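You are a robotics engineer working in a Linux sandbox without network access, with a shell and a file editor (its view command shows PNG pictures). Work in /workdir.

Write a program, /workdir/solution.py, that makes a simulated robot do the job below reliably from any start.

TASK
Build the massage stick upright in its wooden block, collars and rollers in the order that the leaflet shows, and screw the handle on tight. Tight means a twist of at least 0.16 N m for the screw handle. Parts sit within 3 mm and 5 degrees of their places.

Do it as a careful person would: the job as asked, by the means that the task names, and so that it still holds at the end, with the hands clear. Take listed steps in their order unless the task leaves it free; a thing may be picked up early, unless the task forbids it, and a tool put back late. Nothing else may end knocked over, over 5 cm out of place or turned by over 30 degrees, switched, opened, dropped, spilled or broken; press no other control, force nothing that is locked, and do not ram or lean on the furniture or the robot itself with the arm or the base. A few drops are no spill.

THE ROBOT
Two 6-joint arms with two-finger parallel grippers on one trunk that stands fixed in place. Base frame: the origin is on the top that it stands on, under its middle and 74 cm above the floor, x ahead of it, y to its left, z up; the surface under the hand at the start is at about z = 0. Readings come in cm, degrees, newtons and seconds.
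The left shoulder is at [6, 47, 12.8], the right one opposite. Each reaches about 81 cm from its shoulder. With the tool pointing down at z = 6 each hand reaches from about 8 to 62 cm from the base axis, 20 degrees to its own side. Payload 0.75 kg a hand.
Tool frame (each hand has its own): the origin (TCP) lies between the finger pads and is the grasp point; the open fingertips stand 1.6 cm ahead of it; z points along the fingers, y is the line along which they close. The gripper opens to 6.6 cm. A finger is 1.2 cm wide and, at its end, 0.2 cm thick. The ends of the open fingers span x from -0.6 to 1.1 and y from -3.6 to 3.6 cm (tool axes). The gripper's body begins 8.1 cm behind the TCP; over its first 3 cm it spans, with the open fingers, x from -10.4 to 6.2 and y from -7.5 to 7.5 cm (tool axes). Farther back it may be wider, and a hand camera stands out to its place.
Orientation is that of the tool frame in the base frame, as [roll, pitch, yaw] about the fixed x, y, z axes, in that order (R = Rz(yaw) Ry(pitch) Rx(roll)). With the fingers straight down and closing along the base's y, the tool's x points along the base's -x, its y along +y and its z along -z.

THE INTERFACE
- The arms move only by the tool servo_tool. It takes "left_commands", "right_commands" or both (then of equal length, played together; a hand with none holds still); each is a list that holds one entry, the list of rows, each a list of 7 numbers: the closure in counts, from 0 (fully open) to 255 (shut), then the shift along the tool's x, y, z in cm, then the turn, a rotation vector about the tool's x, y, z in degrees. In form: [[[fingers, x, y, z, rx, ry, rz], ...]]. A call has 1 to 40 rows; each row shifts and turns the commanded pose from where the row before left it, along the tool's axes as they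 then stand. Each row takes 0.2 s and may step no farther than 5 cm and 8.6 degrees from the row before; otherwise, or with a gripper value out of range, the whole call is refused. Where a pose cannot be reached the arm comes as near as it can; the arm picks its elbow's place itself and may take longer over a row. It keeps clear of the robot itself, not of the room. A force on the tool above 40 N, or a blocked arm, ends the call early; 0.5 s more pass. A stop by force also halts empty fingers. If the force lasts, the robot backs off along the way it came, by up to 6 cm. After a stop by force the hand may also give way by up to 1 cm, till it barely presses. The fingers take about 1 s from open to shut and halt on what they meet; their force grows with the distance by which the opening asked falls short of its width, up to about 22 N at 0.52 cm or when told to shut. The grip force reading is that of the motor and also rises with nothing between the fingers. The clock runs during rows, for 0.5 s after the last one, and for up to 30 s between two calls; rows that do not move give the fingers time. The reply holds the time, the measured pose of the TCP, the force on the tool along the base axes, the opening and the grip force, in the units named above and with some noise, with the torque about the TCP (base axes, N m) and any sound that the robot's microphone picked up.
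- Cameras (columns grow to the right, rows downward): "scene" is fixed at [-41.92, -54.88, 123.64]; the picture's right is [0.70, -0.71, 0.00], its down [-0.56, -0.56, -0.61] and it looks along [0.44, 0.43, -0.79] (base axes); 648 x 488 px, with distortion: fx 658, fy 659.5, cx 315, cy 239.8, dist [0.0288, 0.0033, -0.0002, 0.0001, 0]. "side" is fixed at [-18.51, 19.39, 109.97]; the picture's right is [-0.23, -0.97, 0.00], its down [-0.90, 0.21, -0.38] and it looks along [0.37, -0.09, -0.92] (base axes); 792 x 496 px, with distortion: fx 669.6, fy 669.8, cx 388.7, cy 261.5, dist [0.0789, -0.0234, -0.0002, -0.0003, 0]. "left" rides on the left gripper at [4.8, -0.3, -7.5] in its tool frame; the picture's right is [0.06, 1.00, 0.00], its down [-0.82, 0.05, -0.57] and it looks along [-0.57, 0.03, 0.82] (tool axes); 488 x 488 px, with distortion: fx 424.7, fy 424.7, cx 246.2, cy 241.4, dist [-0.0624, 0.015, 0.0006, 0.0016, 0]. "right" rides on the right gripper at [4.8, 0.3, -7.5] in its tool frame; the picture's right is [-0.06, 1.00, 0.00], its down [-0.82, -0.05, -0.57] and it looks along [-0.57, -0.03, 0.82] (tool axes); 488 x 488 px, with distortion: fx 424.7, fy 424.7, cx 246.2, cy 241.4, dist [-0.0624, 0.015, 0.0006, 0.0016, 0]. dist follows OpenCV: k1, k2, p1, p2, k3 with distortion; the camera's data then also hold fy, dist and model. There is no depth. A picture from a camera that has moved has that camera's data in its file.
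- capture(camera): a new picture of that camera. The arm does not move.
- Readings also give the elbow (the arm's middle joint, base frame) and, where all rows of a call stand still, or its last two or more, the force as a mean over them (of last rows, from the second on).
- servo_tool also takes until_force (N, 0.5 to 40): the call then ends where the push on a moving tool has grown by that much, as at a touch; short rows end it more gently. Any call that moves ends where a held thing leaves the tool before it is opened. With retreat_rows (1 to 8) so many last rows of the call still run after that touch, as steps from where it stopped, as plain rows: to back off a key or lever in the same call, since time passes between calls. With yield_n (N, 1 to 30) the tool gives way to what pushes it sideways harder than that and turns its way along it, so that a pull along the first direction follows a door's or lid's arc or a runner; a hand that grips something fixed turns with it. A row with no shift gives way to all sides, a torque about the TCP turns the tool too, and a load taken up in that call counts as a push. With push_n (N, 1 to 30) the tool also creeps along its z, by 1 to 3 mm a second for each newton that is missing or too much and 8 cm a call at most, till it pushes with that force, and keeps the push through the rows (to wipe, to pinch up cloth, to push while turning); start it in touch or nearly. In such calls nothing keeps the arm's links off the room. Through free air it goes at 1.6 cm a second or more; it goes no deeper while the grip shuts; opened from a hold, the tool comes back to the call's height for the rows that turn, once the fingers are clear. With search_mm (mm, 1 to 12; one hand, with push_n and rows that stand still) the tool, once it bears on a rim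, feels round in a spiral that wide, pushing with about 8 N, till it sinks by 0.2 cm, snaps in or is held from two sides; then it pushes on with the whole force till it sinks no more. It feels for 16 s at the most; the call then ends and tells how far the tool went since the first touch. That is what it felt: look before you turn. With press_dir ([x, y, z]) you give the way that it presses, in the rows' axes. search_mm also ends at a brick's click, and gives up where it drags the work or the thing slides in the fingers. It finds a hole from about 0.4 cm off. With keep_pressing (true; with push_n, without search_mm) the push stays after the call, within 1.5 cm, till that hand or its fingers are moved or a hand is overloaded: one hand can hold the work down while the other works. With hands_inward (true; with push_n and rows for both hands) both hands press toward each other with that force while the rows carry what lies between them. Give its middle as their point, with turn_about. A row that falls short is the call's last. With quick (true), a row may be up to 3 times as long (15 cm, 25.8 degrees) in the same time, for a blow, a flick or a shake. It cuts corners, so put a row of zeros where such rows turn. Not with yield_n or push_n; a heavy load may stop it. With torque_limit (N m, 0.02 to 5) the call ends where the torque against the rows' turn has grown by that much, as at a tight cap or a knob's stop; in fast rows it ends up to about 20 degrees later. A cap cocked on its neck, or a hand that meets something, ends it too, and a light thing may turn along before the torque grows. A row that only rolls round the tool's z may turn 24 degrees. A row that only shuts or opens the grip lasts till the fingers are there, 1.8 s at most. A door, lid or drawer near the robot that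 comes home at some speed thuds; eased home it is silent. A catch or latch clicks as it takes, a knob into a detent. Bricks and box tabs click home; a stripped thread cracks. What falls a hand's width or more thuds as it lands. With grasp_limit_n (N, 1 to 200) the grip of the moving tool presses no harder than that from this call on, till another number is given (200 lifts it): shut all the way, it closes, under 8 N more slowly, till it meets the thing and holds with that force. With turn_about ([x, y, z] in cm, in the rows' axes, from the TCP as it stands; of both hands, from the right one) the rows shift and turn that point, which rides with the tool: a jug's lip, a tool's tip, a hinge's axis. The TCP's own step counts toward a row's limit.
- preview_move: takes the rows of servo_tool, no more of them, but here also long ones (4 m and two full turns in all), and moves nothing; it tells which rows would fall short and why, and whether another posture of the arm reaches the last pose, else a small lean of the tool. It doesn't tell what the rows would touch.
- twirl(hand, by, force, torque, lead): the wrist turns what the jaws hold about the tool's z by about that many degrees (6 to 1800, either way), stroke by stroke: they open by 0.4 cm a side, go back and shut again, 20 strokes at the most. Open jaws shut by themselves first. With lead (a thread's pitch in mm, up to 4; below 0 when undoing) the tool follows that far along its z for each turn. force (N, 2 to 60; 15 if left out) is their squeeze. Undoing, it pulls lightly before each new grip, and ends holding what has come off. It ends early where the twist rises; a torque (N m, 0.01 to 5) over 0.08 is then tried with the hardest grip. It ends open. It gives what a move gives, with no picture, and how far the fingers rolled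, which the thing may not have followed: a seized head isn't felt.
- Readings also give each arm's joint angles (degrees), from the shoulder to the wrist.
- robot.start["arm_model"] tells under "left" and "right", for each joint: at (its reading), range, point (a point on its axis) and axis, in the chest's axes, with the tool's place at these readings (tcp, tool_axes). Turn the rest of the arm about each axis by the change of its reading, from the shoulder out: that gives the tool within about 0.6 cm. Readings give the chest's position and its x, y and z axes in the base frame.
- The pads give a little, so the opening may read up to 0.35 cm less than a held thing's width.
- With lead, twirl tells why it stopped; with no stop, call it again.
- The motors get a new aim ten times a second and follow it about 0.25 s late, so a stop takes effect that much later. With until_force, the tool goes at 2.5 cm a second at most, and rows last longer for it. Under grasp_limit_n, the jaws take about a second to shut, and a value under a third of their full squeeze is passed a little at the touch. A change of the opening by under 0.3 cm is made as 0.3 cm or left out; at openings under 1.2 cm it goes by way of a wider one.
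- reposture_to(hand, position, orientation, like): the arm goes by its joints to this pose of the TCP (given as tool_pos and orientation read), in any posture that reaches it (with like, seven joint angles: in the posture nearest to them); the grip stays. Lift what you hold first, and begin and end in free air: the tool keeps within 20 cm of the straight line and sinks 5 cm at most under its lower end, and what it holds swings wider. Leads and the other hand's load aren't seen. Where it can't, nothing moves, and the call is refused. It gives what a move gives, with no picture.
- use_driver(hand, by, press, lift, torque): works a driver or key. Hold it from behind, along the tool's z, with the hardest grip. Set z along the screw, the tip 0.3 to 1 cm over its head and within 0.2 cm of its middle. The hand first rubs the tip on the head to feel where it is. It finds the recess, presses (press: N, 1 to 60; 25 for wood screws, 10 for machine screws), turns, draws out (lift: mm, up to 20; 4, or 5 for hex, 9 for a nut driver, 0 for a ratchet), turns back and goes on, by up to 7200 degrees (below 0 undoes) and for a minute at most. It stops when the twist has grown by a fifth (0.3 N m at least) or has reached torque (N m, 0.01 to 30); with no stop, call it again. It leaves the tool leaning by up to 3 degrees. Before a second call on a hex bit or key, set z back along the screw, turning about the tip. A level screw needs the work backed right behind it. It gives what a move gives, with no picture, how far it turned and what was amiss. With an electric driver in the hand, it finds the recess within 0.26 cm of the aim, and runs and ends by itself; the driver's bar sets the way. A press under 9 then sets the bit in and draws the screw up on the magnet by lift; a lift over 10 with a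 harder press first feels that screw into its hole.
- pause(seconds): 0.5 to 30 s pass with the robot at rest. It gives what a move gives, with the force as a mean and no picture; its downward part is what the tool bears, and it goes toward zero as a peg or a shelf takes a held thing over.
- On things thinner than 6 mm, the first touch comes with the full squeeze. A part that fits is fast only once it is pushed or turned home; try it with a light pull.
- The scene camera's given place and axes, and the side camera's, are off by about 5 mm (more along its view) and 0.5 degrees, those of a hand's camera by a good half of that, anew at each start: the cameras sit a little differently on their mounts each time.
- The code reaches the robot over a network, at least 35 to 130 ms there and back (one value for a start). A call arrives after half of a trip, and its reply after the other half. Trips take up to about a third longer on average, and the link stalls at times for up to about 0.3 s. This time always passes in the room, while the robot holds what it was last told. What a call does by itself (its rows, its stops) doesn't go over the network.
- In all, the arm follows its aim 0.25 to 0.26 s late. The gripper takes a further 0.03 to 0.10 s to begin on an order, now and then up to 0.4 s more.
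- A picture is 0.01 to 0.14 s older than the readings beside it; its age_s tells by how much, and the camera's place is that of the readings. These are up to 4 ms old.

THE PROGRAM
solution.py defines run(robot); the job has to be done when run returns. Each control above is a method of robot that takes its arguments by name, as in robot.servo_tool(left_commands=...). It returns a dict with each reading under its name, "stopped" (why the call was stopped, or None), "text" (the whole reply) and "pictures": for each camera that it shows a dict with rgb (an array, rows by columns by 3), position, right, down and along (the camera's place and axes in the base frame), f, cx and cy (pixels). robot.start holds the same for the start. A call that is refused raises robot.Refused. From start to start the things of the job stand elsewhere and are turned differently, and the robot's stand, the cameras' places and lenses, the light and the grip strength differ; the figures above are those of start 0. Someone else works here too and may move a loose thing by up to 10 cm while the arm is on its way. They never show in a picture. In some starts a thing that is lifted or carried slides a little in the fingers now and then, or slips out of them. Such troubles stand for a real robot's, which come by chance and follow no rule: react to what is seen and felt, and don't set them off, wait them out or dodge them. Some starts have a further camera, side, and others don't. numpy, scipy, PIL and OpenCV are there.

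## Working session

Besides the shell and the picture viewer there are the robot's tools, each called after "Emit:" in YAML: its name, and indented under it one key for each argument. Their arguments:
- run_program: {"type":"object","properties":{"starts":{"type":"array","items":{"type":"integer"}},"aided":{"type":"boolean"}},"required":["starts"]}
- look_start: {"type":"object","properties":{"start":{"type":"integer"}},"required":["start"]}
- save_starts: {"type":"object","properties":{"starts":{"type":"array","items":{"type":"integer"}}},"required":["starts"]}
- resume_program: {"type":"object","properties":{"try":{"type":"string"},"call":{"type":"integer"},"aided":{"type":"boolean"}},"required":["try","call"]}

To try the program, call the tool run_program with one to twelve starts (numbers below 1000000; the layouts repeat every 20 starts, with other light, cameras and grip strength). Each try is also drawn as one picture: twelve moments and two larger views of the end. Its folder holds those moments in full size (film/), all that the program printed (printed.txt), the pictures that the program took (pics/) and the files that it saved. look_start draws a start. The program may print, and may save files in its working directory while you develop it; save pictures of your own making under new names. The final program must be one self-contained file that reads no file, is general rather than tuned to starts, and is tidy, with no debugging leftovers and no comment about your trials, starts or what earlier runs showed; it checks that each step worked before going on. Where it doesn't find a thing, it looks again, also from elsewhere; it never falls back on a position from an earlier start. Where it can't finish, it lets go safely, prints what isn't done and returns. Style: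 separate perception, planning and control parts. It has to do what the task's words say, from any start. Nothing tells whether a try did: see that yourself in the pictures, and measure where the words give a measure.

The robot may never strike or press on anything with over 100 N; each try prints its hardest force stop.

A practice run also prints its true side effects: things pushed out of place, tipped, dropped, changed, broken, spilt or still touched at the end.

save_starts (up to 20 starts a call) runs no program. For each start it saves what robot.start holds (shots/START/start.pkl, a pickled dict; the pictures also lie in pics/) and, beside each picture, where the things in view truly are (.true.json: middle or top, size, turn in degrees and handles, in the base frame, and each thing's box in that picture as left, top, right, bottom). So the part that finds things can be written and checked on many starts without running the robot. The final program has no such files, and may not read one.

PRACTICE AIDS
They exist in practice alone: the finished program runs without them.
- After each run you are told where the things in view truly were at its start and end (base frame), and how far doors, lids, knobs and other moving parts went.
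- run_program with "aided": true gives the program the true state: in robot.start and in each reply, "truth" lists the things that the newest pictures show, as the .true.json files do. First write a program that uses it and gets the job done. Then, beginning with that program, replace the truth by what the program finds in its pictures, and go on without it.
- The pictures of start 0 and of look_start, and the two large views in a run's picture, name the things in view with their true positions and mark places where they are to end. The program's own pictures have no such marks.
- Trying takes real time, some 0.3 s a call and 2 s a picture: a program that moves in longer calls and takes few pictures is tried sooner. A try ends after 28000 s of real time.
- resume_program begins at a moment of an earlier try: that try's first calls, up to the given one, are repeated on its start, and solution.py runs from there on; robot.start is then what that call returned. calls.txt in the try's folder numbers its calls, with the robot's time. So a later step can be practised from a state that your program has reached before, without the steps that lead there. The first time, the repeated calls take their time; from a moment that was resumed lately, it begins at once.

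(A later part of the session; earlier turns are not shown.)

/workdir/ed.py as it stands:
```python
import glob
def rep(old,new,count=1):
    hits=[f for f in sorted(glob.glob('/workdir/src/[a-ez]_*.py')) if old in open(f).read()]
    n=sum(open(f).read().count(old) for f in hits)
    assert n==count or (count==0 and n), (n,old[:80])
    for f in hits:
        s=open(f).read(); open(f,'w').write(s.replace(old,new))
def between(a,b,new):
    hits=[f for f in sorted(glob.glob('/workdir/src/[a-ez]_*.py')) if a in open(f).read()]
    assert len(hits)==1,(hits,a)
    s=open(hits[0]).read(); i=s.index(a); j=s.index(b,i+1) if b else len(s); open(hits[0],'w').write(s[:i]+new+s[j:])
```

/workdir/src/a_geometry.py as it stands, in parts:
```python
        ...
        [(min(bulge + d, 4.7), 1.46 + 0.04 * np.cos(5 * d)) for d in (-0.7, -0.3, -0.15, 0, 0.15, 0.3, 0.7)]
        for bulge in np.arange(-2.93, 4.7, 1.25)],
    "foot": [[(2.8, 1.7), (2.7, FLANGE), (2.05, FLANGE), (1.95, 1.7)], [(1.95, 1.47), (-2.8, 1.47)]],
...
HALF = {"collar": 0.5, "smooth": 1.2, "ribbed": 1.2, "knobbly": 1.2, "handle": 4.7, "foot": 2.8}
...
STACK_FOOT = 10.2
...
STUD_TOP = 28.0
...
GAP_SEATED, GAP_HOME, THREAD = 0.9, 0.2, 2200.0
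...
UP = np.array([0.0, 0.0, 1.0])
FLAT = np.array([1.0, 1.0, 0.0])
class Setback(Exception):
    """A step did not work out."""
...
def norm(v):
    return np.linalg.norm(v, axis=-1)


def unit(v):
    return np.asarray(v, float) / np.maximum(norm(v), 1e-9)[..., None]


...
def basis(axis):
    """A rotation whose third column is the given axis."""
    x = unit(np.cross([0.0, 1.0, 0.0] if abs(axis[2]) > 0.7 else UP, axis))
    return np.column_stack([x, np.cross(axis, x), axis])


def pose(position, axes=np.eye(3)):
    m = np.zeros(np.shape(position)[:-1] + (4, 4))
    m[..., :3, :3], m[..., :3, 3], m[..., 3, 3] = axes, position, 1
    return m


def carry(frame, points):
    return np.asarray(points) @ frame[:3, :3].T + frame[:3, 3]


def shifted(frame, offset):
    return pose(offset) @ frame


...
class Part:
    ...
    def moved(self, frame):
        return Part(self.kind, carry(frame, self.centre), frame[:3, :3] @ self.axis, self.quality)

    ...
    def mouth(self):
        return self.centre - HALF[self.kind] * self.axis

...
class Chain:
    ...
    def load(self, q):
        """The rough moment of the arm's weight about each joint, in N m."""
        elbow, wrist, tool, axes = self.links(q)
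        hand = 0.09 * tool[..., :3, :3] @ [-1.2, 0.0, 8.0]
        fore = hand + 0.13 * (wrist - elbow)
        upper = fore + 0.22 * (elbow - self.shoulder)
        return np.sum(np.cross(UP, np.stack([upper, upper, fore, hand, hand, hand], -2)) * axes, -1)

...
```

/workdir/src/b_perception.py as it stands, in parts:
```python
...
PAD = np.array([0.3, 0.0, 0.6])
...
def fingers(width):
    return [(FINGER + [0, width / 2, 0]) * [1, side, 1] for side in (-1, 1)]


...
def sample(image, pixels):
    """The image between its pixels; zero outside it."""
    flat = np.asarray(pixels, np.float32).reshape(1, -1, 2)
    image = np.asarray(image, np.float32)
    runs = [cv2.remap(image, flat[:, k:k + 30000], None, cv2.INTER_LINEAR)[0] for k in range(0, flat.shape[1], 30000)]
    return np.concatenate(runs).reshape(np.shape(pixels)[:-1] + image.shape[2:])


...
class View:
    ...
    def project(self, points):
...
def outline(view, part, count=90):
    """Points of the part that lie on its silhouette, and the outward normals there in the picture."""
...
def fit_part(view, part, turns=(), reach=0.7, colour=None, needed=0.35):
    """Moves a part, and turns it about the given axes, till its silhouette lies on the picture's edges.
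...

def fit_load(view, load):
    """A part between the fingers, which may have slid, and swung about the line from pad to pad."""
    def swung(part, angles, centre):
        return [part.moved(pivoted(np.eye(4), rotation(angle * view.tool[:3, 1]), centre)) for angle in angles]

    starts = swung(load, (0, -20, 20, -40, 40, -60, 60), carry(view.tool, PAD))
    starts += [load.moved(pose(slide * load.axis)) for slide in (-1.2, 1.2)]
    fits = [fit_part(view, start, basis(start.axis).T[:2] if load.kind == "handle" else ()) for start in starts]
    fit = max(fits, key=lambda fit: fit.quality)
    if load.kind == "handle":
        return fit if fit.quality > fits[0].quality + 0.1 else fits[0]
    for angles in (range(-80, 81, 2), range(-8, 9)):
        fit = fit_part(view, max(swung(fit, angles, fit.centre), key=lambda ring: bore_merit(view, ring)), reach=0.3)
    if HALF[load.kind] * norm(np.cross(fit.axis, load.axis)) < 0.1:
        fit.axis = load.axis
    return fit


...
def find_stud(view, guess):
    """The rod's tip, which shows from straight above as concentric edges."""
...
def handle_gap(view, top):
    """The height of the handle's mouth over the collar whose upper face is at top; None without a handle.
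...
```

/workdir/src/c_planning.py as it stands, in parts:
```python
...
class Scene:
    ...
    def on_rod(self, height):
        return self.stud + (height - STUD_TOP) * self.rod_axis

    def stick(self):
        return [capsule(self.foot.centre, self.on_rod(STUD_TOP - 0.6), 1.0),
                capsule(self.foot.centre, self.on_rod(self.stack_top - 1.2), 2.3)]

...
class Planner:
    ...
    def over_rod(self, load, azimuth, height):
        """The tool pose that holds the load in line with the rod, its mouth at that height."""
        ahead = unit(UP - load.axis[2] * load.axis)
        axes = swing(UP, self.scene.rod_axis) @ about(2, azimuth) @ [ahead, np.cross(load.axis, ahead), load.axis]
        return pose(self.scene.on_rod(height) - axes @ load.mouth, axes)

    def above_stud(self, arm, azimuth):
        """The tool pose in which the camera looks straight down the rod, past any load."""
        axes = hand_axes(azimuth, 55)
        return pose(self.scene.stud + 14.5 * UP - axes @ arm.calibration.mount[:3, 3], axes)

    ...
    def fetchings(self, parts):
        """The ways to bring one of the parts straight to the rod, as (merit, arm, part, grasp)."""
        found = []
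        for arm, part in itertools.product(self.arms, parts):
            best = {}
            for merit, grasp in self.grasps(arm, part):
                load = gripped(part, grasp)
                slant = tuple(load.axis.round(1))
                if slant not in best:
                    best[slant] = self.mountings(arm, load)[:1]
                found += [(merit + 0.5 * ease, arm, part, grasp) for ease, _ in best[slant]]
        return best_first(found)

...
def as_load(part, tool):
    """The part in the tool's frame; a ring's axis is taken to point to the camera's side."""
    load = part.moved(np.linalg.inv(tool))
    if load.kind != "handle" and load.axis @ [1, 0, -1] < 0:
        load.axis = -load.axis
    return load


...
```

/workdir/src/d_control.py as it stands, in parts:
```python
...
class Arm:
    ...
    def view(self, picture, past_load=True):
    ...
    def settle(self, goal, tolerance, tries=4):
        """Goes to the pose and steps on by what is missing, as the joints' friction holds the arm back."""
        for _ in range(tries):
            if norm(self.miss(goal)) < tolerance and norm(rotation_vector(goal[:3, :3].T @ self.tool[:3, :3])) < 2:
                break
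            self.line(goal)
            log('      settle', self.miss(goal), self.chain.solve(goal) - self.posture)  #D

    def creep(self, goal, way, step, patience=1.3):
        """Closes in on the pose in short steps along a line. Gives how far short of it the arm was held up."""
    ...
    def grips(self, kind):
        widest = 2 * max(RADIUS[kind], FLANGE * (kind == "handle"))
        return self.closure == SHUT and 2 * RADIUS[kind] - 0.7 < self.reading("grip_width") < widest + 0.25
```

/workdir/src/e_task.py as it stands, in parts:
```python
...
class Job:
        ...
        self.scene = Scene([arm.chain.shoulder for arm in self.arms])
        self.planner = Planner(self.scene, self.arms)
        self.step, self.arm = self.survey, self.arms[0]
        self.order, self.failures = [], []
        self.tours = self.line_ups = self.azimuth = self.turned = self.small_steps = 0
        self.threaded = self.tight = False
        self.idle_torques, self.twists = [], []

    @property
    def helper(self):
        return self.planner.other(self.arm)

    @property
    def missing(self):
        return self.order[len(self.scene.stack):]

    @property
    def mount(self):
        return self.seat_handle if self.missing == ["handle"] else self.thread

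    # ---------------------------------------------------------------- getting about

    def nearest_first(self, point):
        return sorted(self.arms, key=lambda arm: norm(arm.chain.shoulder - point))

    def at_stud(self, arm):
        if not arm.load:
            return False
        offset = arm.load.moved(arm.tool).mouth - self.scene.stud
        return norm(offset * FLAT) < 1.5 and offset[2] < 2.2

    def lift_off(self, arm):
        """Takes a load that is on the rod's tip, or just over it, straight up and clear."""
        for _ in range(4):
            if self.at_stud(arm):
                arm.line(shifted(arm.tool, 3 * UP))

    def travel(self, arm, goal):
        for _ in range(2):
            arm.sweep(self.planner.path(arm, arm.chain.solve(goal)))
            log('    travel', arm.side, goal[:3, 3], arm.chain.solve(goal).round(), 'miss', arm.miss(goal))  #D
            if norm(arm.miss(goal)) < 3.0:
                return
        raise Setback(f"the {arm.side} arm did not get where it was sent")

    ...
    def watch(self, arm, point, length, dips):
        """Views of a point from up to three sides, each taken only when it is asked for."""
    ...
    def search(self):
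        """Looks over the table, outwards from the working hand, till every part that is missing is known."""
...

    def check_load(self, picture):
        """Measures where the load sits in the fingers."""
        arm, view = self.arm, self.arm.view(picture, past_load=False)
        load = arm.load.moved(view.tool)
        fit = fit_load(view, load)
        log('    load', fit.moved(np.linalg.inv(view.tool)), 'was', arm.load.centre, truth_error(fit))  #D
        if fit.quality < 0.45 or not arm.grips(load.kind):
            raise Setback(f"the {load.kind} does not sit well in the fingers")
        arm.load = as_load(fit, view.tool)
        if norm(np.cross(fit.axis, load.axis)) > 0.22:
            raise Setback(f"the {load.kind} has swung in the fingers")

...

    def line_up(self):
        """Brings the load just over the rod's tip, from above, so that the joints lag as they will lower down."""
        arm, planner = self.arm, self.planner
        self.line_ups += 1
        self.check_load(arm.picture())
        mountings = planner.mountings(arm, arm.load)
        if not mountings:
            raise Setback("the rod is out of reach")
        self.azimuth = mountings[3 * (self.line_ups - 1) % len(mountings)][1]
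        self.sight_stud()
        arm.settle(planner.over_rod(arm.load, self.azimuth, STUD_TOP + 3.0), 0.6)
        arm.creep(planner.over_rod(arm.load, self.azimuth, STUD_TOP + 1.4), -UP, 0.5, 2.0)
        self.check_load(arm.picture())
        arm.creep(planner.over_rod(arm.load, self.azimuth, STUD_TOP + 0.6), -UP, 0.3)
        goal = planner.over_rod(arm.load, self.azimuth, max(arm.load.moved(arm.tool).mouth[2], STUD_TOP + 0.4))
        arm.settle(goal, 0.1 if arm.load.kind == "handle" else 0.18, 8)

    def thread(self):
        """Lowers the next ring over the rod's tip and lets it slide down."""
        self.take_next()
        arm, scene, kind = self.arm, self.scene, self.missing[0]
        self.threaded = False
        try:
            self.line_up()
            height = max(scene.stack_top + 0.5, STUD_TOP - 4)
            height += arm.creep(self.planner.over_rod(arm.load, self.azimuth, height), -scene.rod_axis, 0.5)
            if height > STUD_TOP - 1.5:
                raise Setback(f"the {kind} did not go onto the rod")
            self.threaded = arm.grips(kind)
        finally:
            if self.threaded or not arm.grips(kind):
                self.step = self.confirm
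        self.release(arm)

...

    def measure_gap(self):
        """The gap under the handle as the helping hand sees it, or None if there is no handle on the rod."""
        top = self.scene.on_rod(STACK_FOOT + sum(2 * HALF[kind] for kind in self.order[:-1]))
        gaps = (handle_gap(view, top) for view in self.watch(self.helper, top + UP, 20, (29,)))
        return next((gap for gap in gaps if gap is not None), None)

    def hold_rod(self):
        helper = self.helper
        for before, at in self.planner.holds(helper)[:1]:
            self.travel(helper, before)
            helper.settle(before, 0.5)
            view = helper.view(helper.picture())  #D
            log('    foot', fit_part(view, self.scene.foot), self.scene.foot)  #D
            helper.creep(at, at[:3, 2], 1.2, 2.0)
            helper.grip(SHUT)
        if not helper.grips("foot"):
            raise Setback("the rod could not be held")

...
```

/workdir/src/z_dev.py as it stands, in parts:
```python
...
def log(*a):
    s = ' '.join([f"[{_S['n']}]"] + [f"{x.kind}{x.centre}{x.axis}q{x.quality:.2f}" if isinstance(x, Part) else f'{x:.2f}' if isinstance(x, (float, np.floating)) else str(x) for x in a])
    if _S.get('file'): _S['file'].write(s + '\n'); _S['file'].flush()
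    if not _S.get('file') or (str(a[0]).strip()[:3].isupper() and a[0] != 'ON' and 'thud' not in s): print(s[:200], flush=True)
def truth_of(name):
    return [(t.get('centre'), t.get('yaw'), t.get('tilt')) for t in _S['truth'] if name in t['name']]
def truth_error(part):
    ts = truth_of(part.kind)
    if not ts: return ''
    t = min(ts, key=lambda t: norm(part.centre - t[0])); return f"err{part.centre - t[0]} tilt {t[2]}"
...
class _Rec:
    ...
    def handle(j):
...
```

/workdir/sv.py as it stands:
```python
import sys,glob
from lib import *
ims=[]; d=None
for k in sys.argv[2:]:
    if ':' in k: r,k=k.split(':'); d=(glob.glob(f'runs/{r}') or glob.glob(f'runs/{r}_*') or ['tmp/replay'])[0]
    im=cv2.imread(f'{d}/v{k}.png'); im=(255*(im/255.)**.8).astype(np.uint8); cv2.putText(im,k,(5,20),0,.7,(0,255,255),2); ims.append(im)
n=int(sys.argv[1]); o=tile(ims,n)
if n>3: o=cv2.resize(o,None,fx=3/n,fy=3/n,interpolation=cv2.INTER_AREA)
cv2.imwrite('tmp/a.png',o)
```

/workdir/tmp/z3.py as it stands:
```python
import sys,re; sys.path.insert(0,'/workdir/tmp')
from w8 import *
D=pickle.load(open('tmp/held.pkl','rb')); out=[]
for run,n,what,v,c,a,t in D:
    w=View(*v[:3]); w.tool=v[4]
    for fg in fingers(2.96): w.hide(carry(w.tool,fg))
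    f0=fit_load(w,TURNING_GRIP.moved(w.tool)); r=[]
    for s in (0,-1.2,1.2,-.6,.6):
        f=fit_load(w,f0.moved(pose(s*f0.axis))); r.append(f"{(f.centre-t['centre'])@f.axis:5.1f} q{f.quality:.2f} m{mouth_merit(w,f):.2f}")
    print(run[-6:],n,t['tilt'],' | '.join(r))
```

```bash
cd /workdir && python - <<'EOF'
from ed import *
rep('''def fit_load(view, load):''', '''def mouth_merit(view, handle):
    """How well the rim of the handle's mouth borders on wood."""
    points, normals = outline(view, handle)
    rim = (points - handle.mouth) @ handle.axis < 0.3
    outer, inner = (sample(view.masks["wood"] & view.clear, view.project(points) + side * normals) for side in (4, -4))
    return np.sum((outer - inner) * rim) / max(rim.sum(), 1)


def fit_load(view, load):''')
rep('''    fit = max(fits, key=lambda fit: fit.quality)
    if load.kind == "handle":
        return fit if fit.quality > fits[0].quality + 0.1 else fits[0]
''', '''    if load.kind == "handle":
        return max(fits, key=lambda fit: fit.quality * (1 + mouth_merit(view, fit) + 0.2 * (fit is fits[0])))
    fit = max(fits, key=lambda fit: fit.quality)
''')
EOF
python tmp/z3.py
```

```text
start3 338 7   0.1 q0.91 m0.76 |  -1.1 q0.82 m0.78 |   0.1 q0.91 m0.76 |   0.0 q0.90 m0.77 |   0.1 q0.91 m0.76
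start3 343 1  -0.1 q0.89 m0.07 |  -1.2 q0.82 m0.04 |   1.1 q0.87 m0.08 |  -0.3 q0.87 m0.09 |  -0.1 q0.89 m0.07
start3 358 7   0.1 q0.87 m0.76 |  -1.1 q0.78 m0.76 |   0.1 q0.87 m0.76 |  -0.4 q0.81 m0.76 |   0.1 q0.88 m0.76
start3 364 1  -0.0 q0.86 m0.15 |  -1.1 q0.77 m0.24 |   1.2 q0.85 m0.07 |  -0.1 q0.82 m0.16 |  -0.0 q0.87 m0.15
start8 400 7  -0.1 q0.95 m1.00 |  -0.1 q0.95 m1.00 |  -0.1 q0.95 m1.00 |  -0.1 q0.94 m1.00 |  -0.1 q0.95 m1.00
start8 407 1  -0.1 q0.91 m0.26 |  -0.1 q0.91 m0.26 |   1.0 q0.88 m0.32 |  -0.1 q0.91 m0.26 |  -0.1 q0.91 m0.26
tart22 391 7  -0.2 q1.00 m0.99 |  -0.2 q1.00 m0.99 |  -0.2 q1.00 m0.99 |  -0.2 q0.99 m0.99 |  -0.2 q1.00 m0.99
tart22 398 0  -0.2 q1.00 m0.06 |  -0.2 q1.00 m0.06 |   0.9 q0.93 m-0.04 |  -0.2 q0.99 m0.06 |  -0.2 q1.00 m0.06
tart22 415 8  -0.1 q0.93 m0.84 |  -1.3 q0.88 m0.86 |   1.1 q0.96 m0.65 |  -0.1 q0.93 m0.83 |  -0.1 q0.93 m0.83
tart22 425 1  -0.1 q0.94 m-0.16 |  -1.3 q0.90 m-0.16 |   1.0 q0.92 m-0.27 |  -0.1 q0.94 m-0.16 |  -0.1 q0.93 m-0.16
tart30 338 7  -0.1 q0.88 m0.96 |  -0.1 q0.88 m0.96 |  -0.1 q0.88 m0.96 |  -0.1 q0.89 m0.96 |  -0.1 q0.89 m0.96
tart30 345 1  -0.1 q0.90 m-0.09 |  -0.1 q0.90 m-0.09 |   1.0 q0.83 m-0.10 |  -0.1 q0.89 m-0.10 |  -0.1 q0.90 m-0.10
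tart30 366 5  -0.1 q0.85 m0.76 |  -1.2 q0.81 m0.75 |  -0.1 q0.85 m0.76 |  -0.1 q0.85 m0.76 |  -0.1 q0.85 m0.76
tart30 373 0  -0.1 q0.90 m-0.18 |  -1.2 q0.87 m-0.31 |  -0.1 q0.90 m-0.18 |  -0.3 q0.88 m-0.19 |  -0.1 q0.90 m-0.18
tart36 419 7  -0.1 q0.93 m0.91 |  -0.1 q0.93 m0.91 |  -0.1 q0.93 m0.91 |  -0.2 q0.93 m0.91 |  -0.1 q0.92 m0.91
tart36 425 2  -0.1 q0.96 m0.08 |  -0.1 q0.95 m0.09 |  -0.1 q0.96 m0.08 |  -0.1 q0.96 m0.07 |  -0.1 q0.95 m0.07
rt1017 64 7  -0.2 q0.95 m0.70 |  -1.3 q0.82 m0.77 |  -0.2 q0.95 m0.70 |  -0.2 q0.95 m0.70 |  -0.2 q0.94 m0.70
rt1017 72 1  -0.1 q0.85 m0.66 |  -1.2 q0.79 m0.80 |   1.1 q0.89 m0.64 |  -0.1 q0.87 m0.67 |   0.3 q0.81 m0.75
rt1005 65 92  -0.8 q0.90 m-0.17 |  -0.8 q0.90 m-0.17 |   0.5 q0.89 m-0.13 |  -0.8 q0.90 m-0.17 |  -0.7 q0.92 m-0.16
rt1005 68 7  -0.3 q1.00 m0.93 |  -0.3 q1.00 m0.93 |  -0.3 q1.00 m0.93 |  -0.3 q1.00 m0.94 |  -0.2 q0.97 m0.93
rt1005 75 1  -0.3 q1.00 m0.92 |  -0.3 q1.00 m0.92 |  -0.3 q1.00 m0.92 |  -0.3 q1.00 m0.92 |  -0.3 q0.98 m0.92
rt1005 123 93  -0.3 q0.89 m0.64 |  -0.3 q0.89 m0.64 |  -0.3 q0.89 m0.64 |  -0.3 q0.89 m0.64 |  -0.3 q0.89 m0.64
rt1005 126 8  -0.3 q0.95 m1.00 |  -0.3 q0.95 m1.00 |  -0.3 q0.95 m1.00 |  -0.3 q0.95 m1.00 |  -0.3 q0.95 m1.00
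rt1005 133 3   0.0 q0.82 m0.79 |   0.0 q0.82 m0.79 |   0.0 q0.82 m0.79 |   0.0 q0.82 m0.79 |   0.0 q0.82 m0.79
rt2016 589 92  -0.5 q0.92 m-0.06 |  -0.5 q0.92 m-0.06 |   0.7 q0.96 m0.01 |  -0.5 q0.91 m-0.06 |   0.1 q0.94 m-0.01
rt2016 592 7  -0.2 q0.95 m0.84 |  -0.2 q0.95 m0.84 |  -0.2 q0.95 m0.84 |  -0.2 q0.95 m0.84 |  -0.2 q0.95 m0.84
rt2016 598 0  -0.1 q0.98 m0.34 |  -0.1 q0.98 m0.34 |  -0.1 q0.98 m0.34 |  -0.1 q0.98 m0.33 |  -0.1 q0.98 m0.33
tart40 415 92  -0.1 q0.96 m1.00 |  -0.1 q0.96 m1.00 |  -0.1 q0.96 m1.00 |  -0.2 q0.93 m1.00 |  -0.2 q0.93 m1.00
tart40 417 7  -0.1 q0.96 m0.85 |  -0.1 q0.96 m0.85 |  -0.1 q0.96 m0.85 |  -0.1 q0.96 m0.85 |  -0.1 q0.96 m0.85
tart40 423 1  -0.1 q1.00 m-0.15 |  -1.2 q0.85 m-0.19 |   1.1 q0.95 m-0.24 |  -0.1 q1.00 m-0.15 |  -0.1 q0.98 m-0.15
tart40 436 1  -0.1 q0.99 m-0.02 |  -0.1 q0.99 m-0.02 |   1.0 q0.93 m-0.12 |  -0.1 q0.99 m-0.02 |  -0.1 q0.97 m-0.02
tart40 438 7  -0.0 q0.91 m0.87 |  -0.0 q0.91 m0.87 |  -0.0 q0.91 m0.87 |  -0.0 q0.86 m0.87 |  -0.0 q0.90 m0.87
tart40 444 2  -0.1 q0.92 m-0.09 |  -0.1 q0.92 m-0.09 |   1.0 q0.91 m-0.25 |  -0.1 q0.93 m-0.10 |  -0.1 q0.93 m-0.09
tart43 360 91   1.5 q0.99 m0.04 |   0.3 q0.88 m0.00 |   2.6 q0.87 m-0.01 |   1.5 q1.00 m0.05 |   1.5 q1.00 m0.05
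tart43 363 7  -0.0 q0.89 m0.71 |  -1.2 q0.89 m0.72 |  -0.0 q0.89 m0.71 |  -0.7 q0.91 m0.73 |  -0.1 q0.89 m0.70
tart43 371 1  -0.1 q0.91 m-0.34 |  -1.2 q0.89 m-0.31 |   1.1 q0.87 m-0.45 |  -0.8 q0.91 m-0.30 |  -0.1 q0.92 m-0.35
tart43 384 2  -0.0 q0.89 m-0.30 |  -1.2 q0.89 m-0.32 |   1.2 q0.90 m-0.30 |  -1.0 q0.93 m-0.34 |  -0.0 q0.90 m-0.30
tart43 386 7  -1.2 q0.77 m0.60 |  -1.6 q0.75 m0.64 |  -1.2 q0.77 m0.60 |  -1.3 q0.76 m0.60 |  -0.6 q0.73 m0.55
tart43 391 4   0.2 q0.93 m0.13 |  -1.0 q0.94 m0.10 |   1.5 q0.90 m0.11 |  -1.1 q0.92 m0.11 |   0.8 q0.78 m0.12
tart43 509 91  -0.0 q0.97 m1.00 |  -0.0 q0.97 m1.00 |  -0.0 q0.97 m1.00 |  -0.0 q0.97 m1.00 |  -0.0 q0.96 m1.00
tart43 512 8  -0.0 q0.86 m0.67 |  -1.2 q0.85 m0.67 |   1.2 q0.92 m0.61 |  -1.2 q0.84 m0.67 |  -0.0 q0.86 m0.68
tart43 516 0  -0.2 q0.91 m-0.10 |  -1.3 q0.89 m-0.11 |   1.0 q0.89 m-0.27 |  -1.3 q0.90 m-0.11 |  -0.2 q0.91 m-0.09
tart45 365 93  -0.6 q0.75 m-0.09 |  -0.6 q0.75 m-0.09 |   0.6 q0.77 m-0.13 |  -0.6 q0.74 m-0.09 |   0.1 q0.74 m-0.11
tart45 368 8   0.3 q0.85 m0.98 |  -0.7 q0.86 m1.00 |   0.3 q0.85 m0.98 |  -0.7 q0.86 m1.00 |   0.3 q0.86 m0.98
tart45 375 1  -0.2 q0.93 m0.12 |  -0.2 q0.93 m0.12 |  -0.2 q0.93 m0.12 |  -0.2 q0.93 m0.12 |  -0.2 q0.93 m0.12
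tart49 435 93  -0.5 q0.96 m0.03 |  -0.5 q0.96 m0.03 |   0.6 q0.95 m0.12 |  -0.5 q0.96 m0.04 |   0.6 q0.95 m0.13
tart49 438 8  -0.2 q0.96 m1.00 |  -0.2 q0.96 m1.00 |  -0.2 q0.96 m1.00 |  -0.2 q0.95 m1.00 |  -0.1 q0.97 m1.00
tart49 446 2  -0.2 q0.90 m0.35 |  -0.2 q0.90 m0.35 |  -0.2 q0.90 m0.35 |  -0.2 q0.90 m0.35 |  -0.2 q0.89 m0.35
tart57 483 94   1.3 q0.95 m0.09 |   0.1 q0.92 m-0.09 |   1.3 q0.95 m0.09 |   0.1 q0.91 m-0.09 |   0.8 q0.87 m0.02
tart57 486 8  -0.2 q0.93 m0.98 |  -0.2 q0.93 m0.98 |  -0.2 q0.93 m0.98 |  -0.2 q0.93 m0.98 |  -0.2 q0.94 m0.98
tart57 492 1   1.4 q0.81 m0.26 |  -0.2 q0.95 m-0.10 |   2.0 q0.77 m0.29 |  -0.2 q0.93 m-0.09 |   2.0 q0.73 m0.54
tart57 505 1   1.0 q0.89 m0.47 |  -0.2 q0.96 m0.00 |   2.0 q0.80 m0.35 |   1.0 q0.94 m0.46 |   1.0 q0.94 m0.46
tart57 507 7  -0.3 q0.95 m0.96 |  -0.3 q0.95 m0.96 |  -0.3 q0.95 m0.96 |  -0.3 q0.93 m0.96 |  -0.3 q0.94 m0.95
tart57 514 1   0.9 q0.84 m0.28 |   0.9 q0.84 m0.28 |   0.9 q0.84 m0.28 |   0.9 q0.87 m0.31 |   0.9 q0.88 m0.25
```

```bash
cd /workdir && python - <<'EOF'
from ed import *
between('def mouth_merit(view, handle):','def fit_load(view, load):','')
between('''    starts = swung(load, (0, -20''','''    for angles in (range(-80''','''    pad = carry(view.tool, PAD)
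    starts = swung(load, (0, -20, 20, -40, 40, -60, 60), pad)
    if load.kind == "handle":
        # Its bulges repeat, so a fit that has shifted along the axis has to be clearly better.
        fits, overhang = [fit_part(view, start, basis(start.axis).T[:2]) for start in starts], (load.centre - pad) @ load.axis
        return max(fits, key=lambda fit: fit.quality - 0.25 * abs((fit.centre - pad) @ fit.axis - overhang))
    starts += [load.moved(pose(slide * load.axis)) for slide in (-1.2, 1.2)]
    fit = max((fit_part(view, start) for start in starts), key=lambda fit: fit.quality)
''')
rep('''found += [(merit + 0.5 * ease, arm, part, grasp)''','''found += [(merit + 0.5 * ease - 4 * (1 - part.quality), arm, part, grasp)''')
EOF
sed -i 's/ m{mouth_merit(w,f):.2f}//; s/(0,-1.2,1.2,-.6,.6)/(0,-.5,.5)/' tmp/z3.py; python tmp/z3.py; grep -h "load .*err" runs/022*/log.txt | grep -v handle | python -c "
import sys,re,numpy as np
E=np.array([[float(x) for x in re.search(r'err\[(.*?)\]',l)[1].split()] for l in sys.stdin]); print(len(E),np.percentile(E,[1,5,50,95,99],axis=0).round(2))"
```

```text
start3 338 7   0.1 q0.91 |   0.1 q0.91 |   0.1 q0.91
start3 343 1  -0.1 q0.89 |  -0.1 q0.91 |  -0.1 q0.89
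start3 358 7   0.1 q0.88 |   0.0 q0.85 |   0.1 q0.87
start3 364 1  -0.0 q0.87 |  -0.1 q0.86 |  -0.0 q0.86
start8 400 7  -0.1 q0.95 |  -0.1 q0.96 |  -0.1 q0.95
start8 407 1  -0.1 q0.91 |  -0.1 q0.91 |  -0.1 q0.90
tart22 391 7  -0.2 q1.00 |  -0.2 q1.00 |  -0.2 q1.00
tart22 398 0  -0.2 q1.00 |  -0.2 q1.00 |  -0.2 q1.00
tart22 415 8  -0.1 q0.93 |  -0.1 q0.93 |   1.0 q0.97
tart22 425 1  -0.1 q0.94 |  -0.1 q0.94 |  -0.1 q0.94
tart30 338 7  -0.1 q0.90 |  -0.1 q0.89 |  -0.1 q0.89
tart30 345 1  -0.1 q0.90 |  -0.1 q0.90 |  -0.1 q0.90
tart30 366 5  -0.1 q0.85 |  -0.1 q0.86 |  -0.1 q0.86
tart30 373 0  -0.1 q0.90 |  -0.1 q0.90 |  -0.1 q0.90
tart36 419 7  -0.1 q0.93 |  -0.1 q0.93 |  -0.1 q0.93
tart36 425 2  -0.1 q0.96 |  -0.1 q0.96 |  -0.1 q0.96
rt1017 64 7  -0.2 q0.95 |  -0.2 q0.95 |  -0.2 q0.94
rt1017 72 1  -0.1 q0.85 |  -0.1 q0.85 |  -0.0 q0.87
rt1005 65 92  -0.8 q0.90 |  -0.8 q0.92 |  -0.8 q0.91
rt1005 68 7  -0.3 q1.00 |  -0.3 q1.00 |  -0.3 q0.99
rt1005 75 1  -0.3 q1.00 |  -0.3 q1.00 |  -0.3 q1.00
rt1005 123 93  -0.3 q0.89 |  -0.3 q0.92 |   1.0 q0.99
rt1005 126 8  -0.3 q0.95 |  -0.3 q0.95 |  -0.3 q0.95
rt1005 133 3   0.0 q0.82 |   0.0 q0.83 |  -0.2 q0.90
rt2016 589 92  -0.5 q0.92 |  -0.5 q0.89 |  -0.4 q0.91
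rt2016 592 7  -0.2 q0.95 |  -0.2 q0.95 |  -0.2 q0.95
rt2016 598 0  -0.1 q0.98 |  -0.1 q0.98 |  -0.1 q0.97
tart40 415 92  -0.1 q0.96 |  -0.1 q0.96 |  -0.1 q0.96
tart40 417 7  -0.1 q0.96 |  -0.1 q0.96 |  -0.1 q0.96
tart40 423 1  -0.1 q1.00 |  -0.1 q1.00 |  -0.1 q1.00
tart40 436 1  -0.1 q0.99 |  -0.1 q0.99 |  -0.1 q0.98
tart40 438 7  -0.0 q0.91 |  -0.0 q0.84 |  -0.0 q0.91
tart40 444 2  -0.1 q0.92 |  -0.1 q0.93 |  -0.1 q0.93
tart43 360 91   0.3 q0.88 |   0.3 q0.88 |   1.5 q0.99
tart43 363 7  -0.0 q0.92 |  -0.2 q0.88 |  -0.1 q0.89
tart43 371 1  -0.1 q0.92 |  -0.2 q0.91 |  -0.1 q0.92
tart43 384 2  -0.0 q0.90 |  -0.6 q0.88 |  -0.0 q0.90
tart43 386 7  -0.1 q0.79 |  -0.4 q0.74 |  -0.1 q0.74
tart43 391 4   0.2 q0.93 |  -0.5 q0.82 |   0.8 q0.78
tart43 509 91  -0.0 q0.97 |  -0.0 q0.97 |  -0.0 q0.96
tart43 512 8  -0.0 q0.86 |  -0.4 q0.86 |   1.2 q0.92
tart43 516 0  -0.2 q0.91 |  -1.3 q0.89 |  -0.2 q0.91
tart45 365 93  -0.5 q0.76 |  -0.6 q0.75 |  -0.5 q0.76
tart45 368 8   0.3 q0.85 |   0.3 q0.83 |   0.8 q0.90
tart45 375 1  -0.2 q0.93 |  -0.2 q0.94 |  -0.2 q0.93
tart49 435 93  -0.5 q0.96 |  -0.5 q0.96 |  -0.2 q0.90
tart49 438 8  -0.2 q0.96 |  -0.2 q0.96 |  -0.2 q0.94
tart49 446 2  -0.2 q0.90 |  -0.2 q0.90 |  -0.2 q0.90
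tart57 483 94   0.1 q0.93 |   0.1 q0.93 |   0.2 q0.93
tart57 486 8  -0.2 q0.95 |  -0.2 q0.93 |  -0.2 q0.93
tart57 492 1  -0.2 q0.95 |  -0.2 q0.95 |  -0.2 q0.93
tart57 505 1  -0.2 q0.96 |  -0.2 q0.98 |  -0.2 q0.94
tart57 507 7  -0.3 q0.95 |  -0.3 q0.95 |  -0.3 q0.95
tart57 514 1  -0.2 q0.87 |  -0.3 q0.90 |  -0.2 q0.88
127 [[-1.   -0.38 -0.28]
 [-0.8  -0.29 -0.16]
 [-0.31 -0.02  0.08]
 [ 0.38  0.25  0.26]
 [ 0.42  0.28  0.38]]
```

```bash
cd /workdir && awk -F'[][]' '$2>=124 && $2<=205' runs/022_start49/log.txt | grep -v "creep\|  part " | cut -c1-190; python sv.py 3 022_start49:137 140 179
```

```text
[124]     admits [-0.97 23.2   1.61] [ 0.44  0.   -0.9 ] every row is in reach
[124]   fetch left smooth[-0.7  23.66  1.2 ][0. 0. 1.]q0.94 7.17
[125]     travel left [-2.94 19.78  9.7 ] [-111.   20.   97.    4.   88.    8.] miss [-0.09 -0.07 -0.51]
[126]     pick smooth[-0.78 23.46  1.41][0. 0. 1.]q1.00 [-0.05 -0.17 -0.  ]
[127]       settle [ 0.03 -0.04 -0.03] [ 0.12  0.18 -0.14 -0.05  0.1   0.05]
[128]     pick smooth[-0.72 23.53  1.27][0. 0. 1.]q1.00 [0.04 0.04 0.  ]
[134]     grip 3.96
[136]     load smooth[0.35 0.01 0.42][ 0.44 -0.   -0.9 ]q1.00 was [ 0.27 -0.    0.46] err[-0.72 -0.01  0.09] tilt 2
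[137]     travel left [16.18  8.62 34.01] [-99.   9.  76.  55.  88.  97.] miss [-0.13 -0.47 -0.14]
[138]     load smooth[0.34 0.01 0.48][ 0.44  0.   -0.9 ]q0.88 was [0.35 0.01 0.42] err[-1.04 -0.09  0.06] tilt 28
[138]     stud [12.66  9.99 28.  ] [-0.12 -0.03  0.  ] 0.55
[139]     load smooth[0.35 0.01 0.5 ][ 0.44 -0.   -0.9 ]q0.87 was [0.34 0.01 0.48] err[-1.   -0.09  0.09] tilt 28
[139]     stud [12.66  9.99 28.  ] [0. 0. 0.] 0.55
[140]     load smooth[0.35 0.01 0.5 ][ 0.44 -0.   -0.9 ]q0.87 was [0.35 0.01 0.5 ] err[-1.   -0.09  0.09] tilt 28
[140]     stud [12.64  9.99 28.  ] [-0.03  0.    0.  ] 0.54
[140] SETBACK the rod's tip is not in sight
[141]     travel right [ 24.29 -36.43  35.69] [ 30. -22.  85.   0. 100.  -0.] miss [-0.09 -0.07 -0.06]
[142]     travel left [28. 32. 38.] [-50. -20.  85.  21.  87. 145.] miss [-0.43  0.32 -0.04]
[144]     travel left [20. 26. 38.] [-98. -13.  93.  62. 106.  93.] miss [ 0.28 -0.34 -0.28]
[146]     travel left [20. 14. 38.] [-95.  -9.  92.  62.  74. 105.] miss [0.08 0.22 0.64]
[148]     travel left [16. 10. 38.] [-77.   5.  59.   5.  91. 170.] miss [-0.3  -0.06 -0.17]
[151]     travel left [24.  2. 38.] [ -54.   17.   56.  -39.   75. -128.] miss [ 0.18 -0.19  0.06]
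[153]     travel left [11.  6. 38.] [ -70.   12.   56.  -29.   91. -130.] miss [-0.56  0.81  0.81]
[155]     travel left [11. 26. 38.] [-50. -10.  76. -33. 119. -89.] miss [ 0.26 -0.18 -0.66]
[157]     travel left [14. 18. 38.] [-70.  12.  48.  -9. 127. -49.] miss [ 0.26 -0.42  0.11]
[159]     travel left [24.29 36.45 35.68] [-30. -22.  85.   0. 100.  -0.] miss [-0.08  0.32  0.01]
[160]     travel right [ 28. -32.  36.] [  50.  -21.   90.  -21.   84. -144.] miss [ 0.02  0.17 -0.08]
[162]     travel right [ 20. -26.  36.] [ 98. -14.  97. -61. 104. -90.] miss [0.04 0.15 0.12]
[164]     travel right [ 20. -14.  36.] [  95.   -9.   96.  -63.   72. -102.] miss [ 0.13 -0.16  0.19]
[166]     travel right [ 16. -10.  36.] [  77.    4.   65.   -5.   86. -169.] miss [-0.07  0.12  0.07]
[169]     travel right [24. -2. 36.] [ 54.  16.  62.  40.  72. 126.] miss [-0.04 -0.01  0.03]
[171]     travel right [ 28. -12.  36.] [ 48.  32.  25.  24. 123.  95.] miss [ 0.09 -0.26 -0.14]
[173]     travel right [11. -6. 36.] [ 70.  10.  62.  29.  87. 128.] miss [-0.59 -0.03  0.7 ]
[175]     travel right [ 11. -26.  36.] [ 50. -11.  81.  32. 116.  87.] miss [ 0.44 -0.11 -0.11]
[177]     travel right [ 14. -18.  36.] [ 70.  10.  55.   8. 122.  48.] miss [0.25 0.48 0.1 ]
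[178] foot 0.83 [13.4 10.2  0. ] 0.55
[178]   foot foot[12.92  9.56  7.4 ][0. 0. 1.]q1.00 0.00
[179]     load smooth[0.16 0.1  0.57][ 0.58 -0.   -0.82]q0.00 was [0.35 0.01 0.5 ] err[-0.56  0.23  0.22] tilt 43
[179] SETBACK the smooth does not sit well in the fingers
[180]     load smooth[0.2  0.09 0.58][ 0.44 -0.   -0.9 ]q0.31 was [0.35 0.01 0.5 ] err[-0.59  0.24  0.2 ] tilt 43
[180] SETBACK the smooth does not sit well in the fingers
[181]     travel left [26.01 -2.47  7.5 ] [ -64.   36.   78.  -16.   44. -144.] miss [-0.09 -0.74  0.19]
[182]       settle [-0.38  0.32 -0.25] [-0.09 -0.43  1.3  -0.8  -0.63  0.68]
[183]       settle [-0.02  0.13  0.33] [ 0.18 -0.48  0.14 -0.41  0.45  0.37]
[192]     admits [26.1  -2.5   1.61] [ 0.44  0.   -0.9 ] every row is in reach
[192]   fetch left smooth[26.01 -3.03  1.2 ][0. 0. 1.]q1.00 6.93
[193]     travel left [26.79  1.38  9.7 ] [ -59.   30.   82.  -22.   49. -127.] miss [ 0.38 -0.38  0.49]
[194]     pick smooth[25.98 -3.07  1.43][0. 0. 1.]q1.00 [-0.04 -0.09  0.  ]
[195]       settle [-0.24  0.11 -1.41] [-0.19  1.46  0.2  -0.08 -0.37 -0.16]
[196]       settle [-0.14  0.23 -0.4 ] [-0.2   0.09  0.48  0.69 -0.2  -0.45]
[197]       settle [-0.1   0.15 -0.16] [ 0.1  -0.03  0.41 -0.49 -0.04  0.45]
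[198]     pick smooth[25.99 -3.11  1.21][0. 0. 1.]q0.94 [0.02 0.01 0.  ]
[204]     grip 3.98[ WARN:0@0.008] global loadsave.cpp:275 findDecoder imread_('runs/022_start49/v137.png'): can't open/read file: check file path/integrity
Traceback (most recent call last):
  File "/workdir/sv.py", line 6, in <module>
    im=cv2.imread(f'{d}/v{k}.png'); im=(255*(im/255.)**.8).astype(np.uint8); cv2.putText(im,k,(5,20),0,.7,(0,255,255),2); ims.append(im)
                                             ~~^~~~~
TypeError: unsupported operand type(s) for /: 'NoneType' and 'float'
```

```bash
cd /workdir && python sv.py 3 022_start49:140 179 180
```

```text
(no output)
```

View /workdir/tmp/a.png

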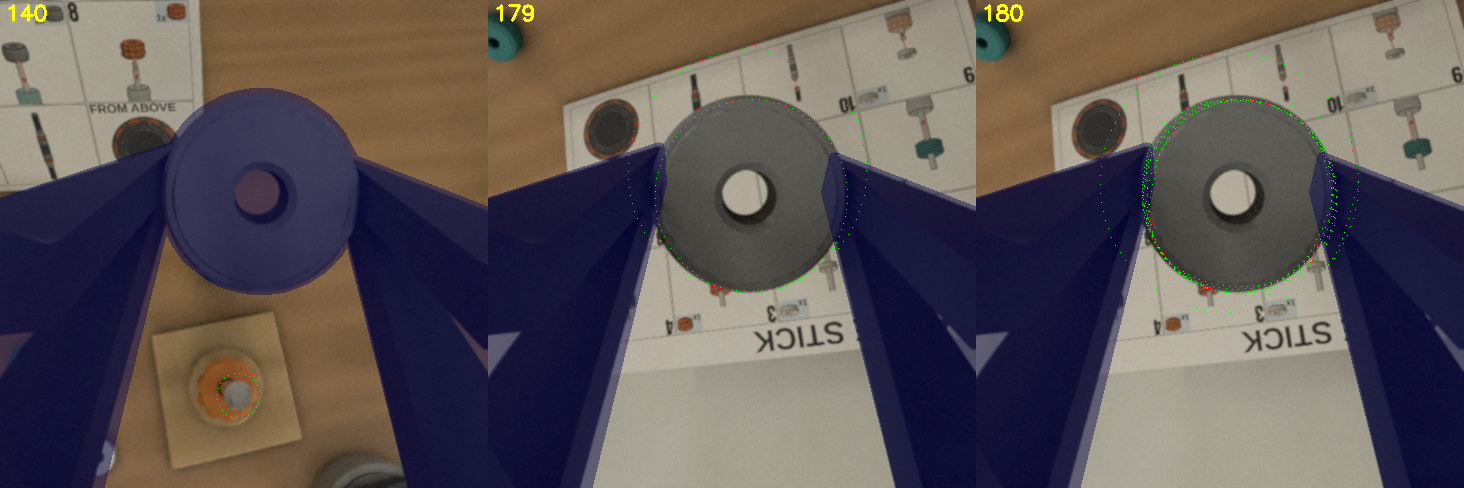

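```bash
cd /workdir && python - <<'EOF'
from ed import *
between('''    def check_load(self, picture):''','''    def line_up(self):''','''    def check_load(self, picture, over_wood=True):
        """Measures where the load sits in the fingers. Only against wood does it have to stand out."""
        arm, view = self.arm, self.arm.view(picture, past_load=False)
        load = arm.load.moved(view.tool)
        fit = fit_load(view, load)
        log('    load', fit.moved(np.linalg.inv(view.tool)), 'was', arm.load.centre, truth_error(fit))  #D
        if not arm.grips(load.kind) or (over_wood and fit.quality < 0.45):
            raise Setback(f"the {load.kind} does not sit well in the fingers")
        if over_wood or fit.quality > 0.6:
            arm.load = as_load(fit, view.tool)
            if norm(np.cross(fit.axis, load.axis)) > 0.22:
                raise Setback(f"the {load.kind} has swung in the fingers")

    def sight_stud(self):
        """Looks straight down the rod and notes where its tip is."""
        arm, scene = self.arm, self.scene
        self.travel(arm, self.planner.above_stud(arm, self.azimuth))
        for tolerance, aside in ((0.6, 0.7), (0.3, 0.8), (0.2, 1.2)):
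            arm.settle(self.planner.above_stud(arm, self.azimuth), tolerance)
            picture = arm.picture()
            self.check_load(picture)
            view = arm.view(picture)
            stud = find_stud(view, scene.stud)
            if stud is None:
                break
            scene.move_stud(stud)
            if norm((stud - view.position) * FLAT) < aside:
                return
        self.step = self.resurvey
        raise Setback("the rod's tip is not in sight")

''')
rep('''    def stick(self):''','''    def move_stud(self, stud):
        """The rod can lean a little in its block; beyond that the block has to stand elsewhere."""
        lean = (stud - self.foot.centre) * FLAT
        shift = unit(lean) * max(norm(lean) - 0.7, 0)
        self.stud, self.foot, self.plate = stud, self.foot.moved(pose(shift)), shifted(self.plate, shift)

    def stick(self):''')
rep('''        self.line_ups += 1
        self.check_load(arm.picture())''','''        self.line_ups += 1
        self.check_load(arm.picture(), over_wood=False)''')
between('''    def measure_gap(self):''','''    def hold_rod(self):''','''    @property
    def collar_top(self):
        return STACK_FOOT + sum(2 * HALF[kind] for kind in self.order[:-1])

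    def measure_gap(self):
        """The gap under the handle as the helping hand sees it, or None if there is no handle on the rod."""
        top = self.scene.on_rod(self.collar_top)
        gaps = (handle_gap(view, top) for view in self.watch(self.helper, top + UP, 20, (29,)))
        return next((gap for gap in gaps if gap is not None), None)

    def lower_handle(self):
        """Presses the handle onto the stud. The helping hand's view and the height of the hand must both bear that out."""
        arm = self.arm
        self.line_up()
        log('   over', truth_of('screw handle'), truth_of('rod'))  #D
        arm.creep(self.planner.over_rod(arm.load, self.azimuth, STUD_TOP - 1.8), -self.scene.rod_axis, 0.25, 1.2)
        gap = self.measure_gap()
        log('   GAP', gap, arm.load.moved(arm.tool).mouth, truth_of('screw handle'))  #D
        if gap is None or not arm.grips("handle"):
            raise Setback("the handle is not over the stud")
        slide = self.collar_top + gap - arm.load.moved(arm.tool).mouth[2]
        if abs(slide) > 0.7:
            arm.load = arm.load.moved(pose(np.clip(slide, -BULGE, BULGE) * arm.load.axis))
            raise Setback("the handle has slid in the fingers")
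        if gap > GAP_SEATED + 0.22:
            raise Setback("the handle did not go onto the stud")

''')
between('''        try:
            self.line_up()
            log('   over\'''','''        except Setback:
            if self.at_stud''','''        try:
            self.lower_handle()
''')
rep('''FLANGE = 1.8
''','''FLANGE, BULGE = 1.8, 1.25
''')
rep('np.arange(-2.93, 4.7, 1.25)','np.arange(-2.93, 4.7, BULGE)')
EOF
sed -n '/def seat_handle/,/def swing_back/p' src/e_task.py; awk -F'[][]' '$2>=455 && $2<=480 || $2>=660' runs/022_start40/log.txt | grep -v "creep\|  part " | cut -c1-190
```

```text
    def seat_handle(self):
        """Sets the handle on the stud and starts its thread."""
        self.take_next()
        arm, scene, planner = self.arm, self.scene, self.planner
        try:
            self.lower_handle()
        except Setback:
            if self.at_stud(arm) and not arm.grips("handle"):
                scene.stack.append("handle")
                arm.load, self.step = None, self.inspect
            raise
        handle = arm.load.moved(arm.tool)
        scene.stack.append("handle")
        load, arm.load, self.step = arm.load, None, self.screw
        last = planner.stroke(arm, load, self.azimuth)[1]
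        arm.arc(planner.over_rod(load, last, handle.mouth[2]), handle.mouth, 4.0)
        self.hold_rod()
        self.idle_torques.append(self.torques())
        self.swing_back(load, handle.mouth, self.azimuth)
        self.release(arm)

    def swing_back(self, load, mouth, azimuth):
[455]    GAP 0.95 [13.31  4.65 27.66] [([13.6, 4.9, 32.2], -81.0, 1)]
[457]     travel left [19.13  5.92 10.38] [-51.  47.  71. -52.  99. 128.] miss [ 0.16  0.4  -0.3 ]
[458]       settle [ 0.11  0.32 -0.23] [ 0.28 -0.1   0.57  0.43 -0.08 -0.19]
[459]     foot foot[13.5   4.98  7.44][0. 0. 1.]q0.66 foot[12.87  4.81  7.4 ][0. 0. 1.]q1.00
[470] STROKE 159.87 91.87
[471]     travel right [18.03 -0.4  34.49] [ 55.  22.  63.  60.  82. 102.] miss [-0.11  0.    0.  ]
[472]       settle [ 0.42  0.47 -1.84] [-0.3   1.61  1.15  0.81 -0.48 -0.75]
[473]       settle [ 0.11 -0.08  0.09] [-0.31 -0.06  0.23  0.68  0.15 -0.39]
[474]     regrip handle[13.18  4.77 32.08][0. 0. 1.]q0.94 [-0.29  0.13 -0.01] [([13.4, 5.1, 32.2], -124.0, 0)] [([13.4, 5.0, 14.6], -92.0, 0)] [([13.5, 5.0, 2.3], -90.0, 0)]
[476]       twist [0.08 0.09] 0.05 [1.1 2.4 6. ] 2.83 2.88
[479]     regrip handle[13.62  5.   32.17][0.02 0.01 1.  ]q0.91 [0.15 0.37 0.09] [([13.8, 5.3, 32.2], -164.0, 1)] [([13.6, 5.1, 14.6], -92.0, 1)] [([13.5, 5.0, 2.3], -90.0, 0)]
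[480]       settle [-0.09 -0.14 -0.01] [ 0.01 -0.75  1.39 -0.12 -0.32 -0.29]
[661]       twist [ 0.07 -0.02] -0.08 [1.6 3.7 4.9] 2.83 2.88
[664]     regrip handle[13.32  4.88 31.41][0.01 0.   1.  ]q0.87 [-0.14  0.24  0.04] [([13.5, 5.1, 31.5], -35.0, 0)] [([13.5, 5.0, 14.6], -92.0, 0)] [([13.4, 5.0, 2.3], -90.0, 0)]
[665]       settle [-0.17  0.02 -0.03] [ 0.18 -0.59  1.07 -0.2  -0.63 -0.46]
[667] STOPPED stopped in row 13 (right hand): the torque grew by the amount asked; the commanded pose is now the measured one
[667]       twist [-0.33 -0.17] -0.40 [-2.8 -1.5 -2.3] 2.83 2.88
[668]       twist [0.37 0.23] 0.17 [1.4 3.4 3.6] 2.83 2.88
[669]       twist [0.26 0.3 ] 0.19 [1.6 5.1 4.9] 2.83 2.88
[670]       twist [0.36 0.27] 0.21 [1.5 4.1 4.6] 2.83 2.88
[671]       twist [0.37 0.2 ] 0.14 [1.8 4.1 5.3] 2.83 2.88
[672]       twist [0.46 0.31] 0.25 [1.5 3.6 5.8] 2.83 2.88
[673]       twist [0.24 0.01] -0.05 [1.6 1.5 7.4] 2.83 2.81
[674]       twist [0.25 0.11] 0.05 [1.5 2.7 7.9] 2.83 2.76
[675]       twist [0.29 0.08] 0.02 [2.2 2.3 8.7] 2.83 2.74
[676]       twist [0.33 0.12] 0.06 [ 0.3  2.7 10. ] 2.83 2.74
[677]       twist [0.39 0.11] 0.05 [-0.4  0.   8.5] 2.83 2.69
[678]       twist [0.33 0.14] 0.08 [ 0.   1.5 10.3] 2.83 2.66
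[681]       settle [-0.17  0.03  0.08] [ 0.23 -0.13 -0.07 -0.23 -0.1   0.02]
[682]     regrip handle[13.41  4.87 31.39][ 0.02 -0.    1.  ]q0.86 [-0.05  0.23 -0.02] [([13.7, 5.1, 31.5], -97.0, 0)] [([13.5, 5.1, 14.6], -107.0, 0)] [([13.4, 5.0, 2.3], -90.0, 0)]
[683]       settle [-0.03  0.04 -0.25] [ 0.09 -0.14  0.58 -0.36 -0.28 -0.37]
[684]       settle [ 0.03 -0.11  0.15] [-0.07 -0.36  0.26 -0.14 -0.05 -0.05]
[686]       twist [0.31 0.24] 0.17 [3.6 5.8 5.8] 2.83 2.64
[687]       twist [0.38 0.39] 0.30 [4.  9.  2.3] 2.83 2.64
[688]       twist [0.48 0.5 ] 0.40 [3.3 9.1 1.6] 2.83 2.62
[690] TURNED 2230.01 True
[695]     travel left [20.37 10.87 32.53] [-55.  16.  59. -27. 102.  82.] miss [-0.36  0.1   0.61]
[696] GAP 0.13 [([13.5, 5.0, 31.5], -104.0, 0)] [([13.5, 5.0, 14.6], -113.0, 0)]
[697]     travel left [24.29 36.43 35.68] [-30. -22.  85.  -0. 100.   0.] miss [ 0.48 -0.48 -0.57]
[698]     travel right [ 24.28 -36.45  35.69] [ 30. -22.  85.   0. 100.  -0.] miss [-0.04  0.19 -0.55]
[698] END real 2493.81 cpu 88.30
```

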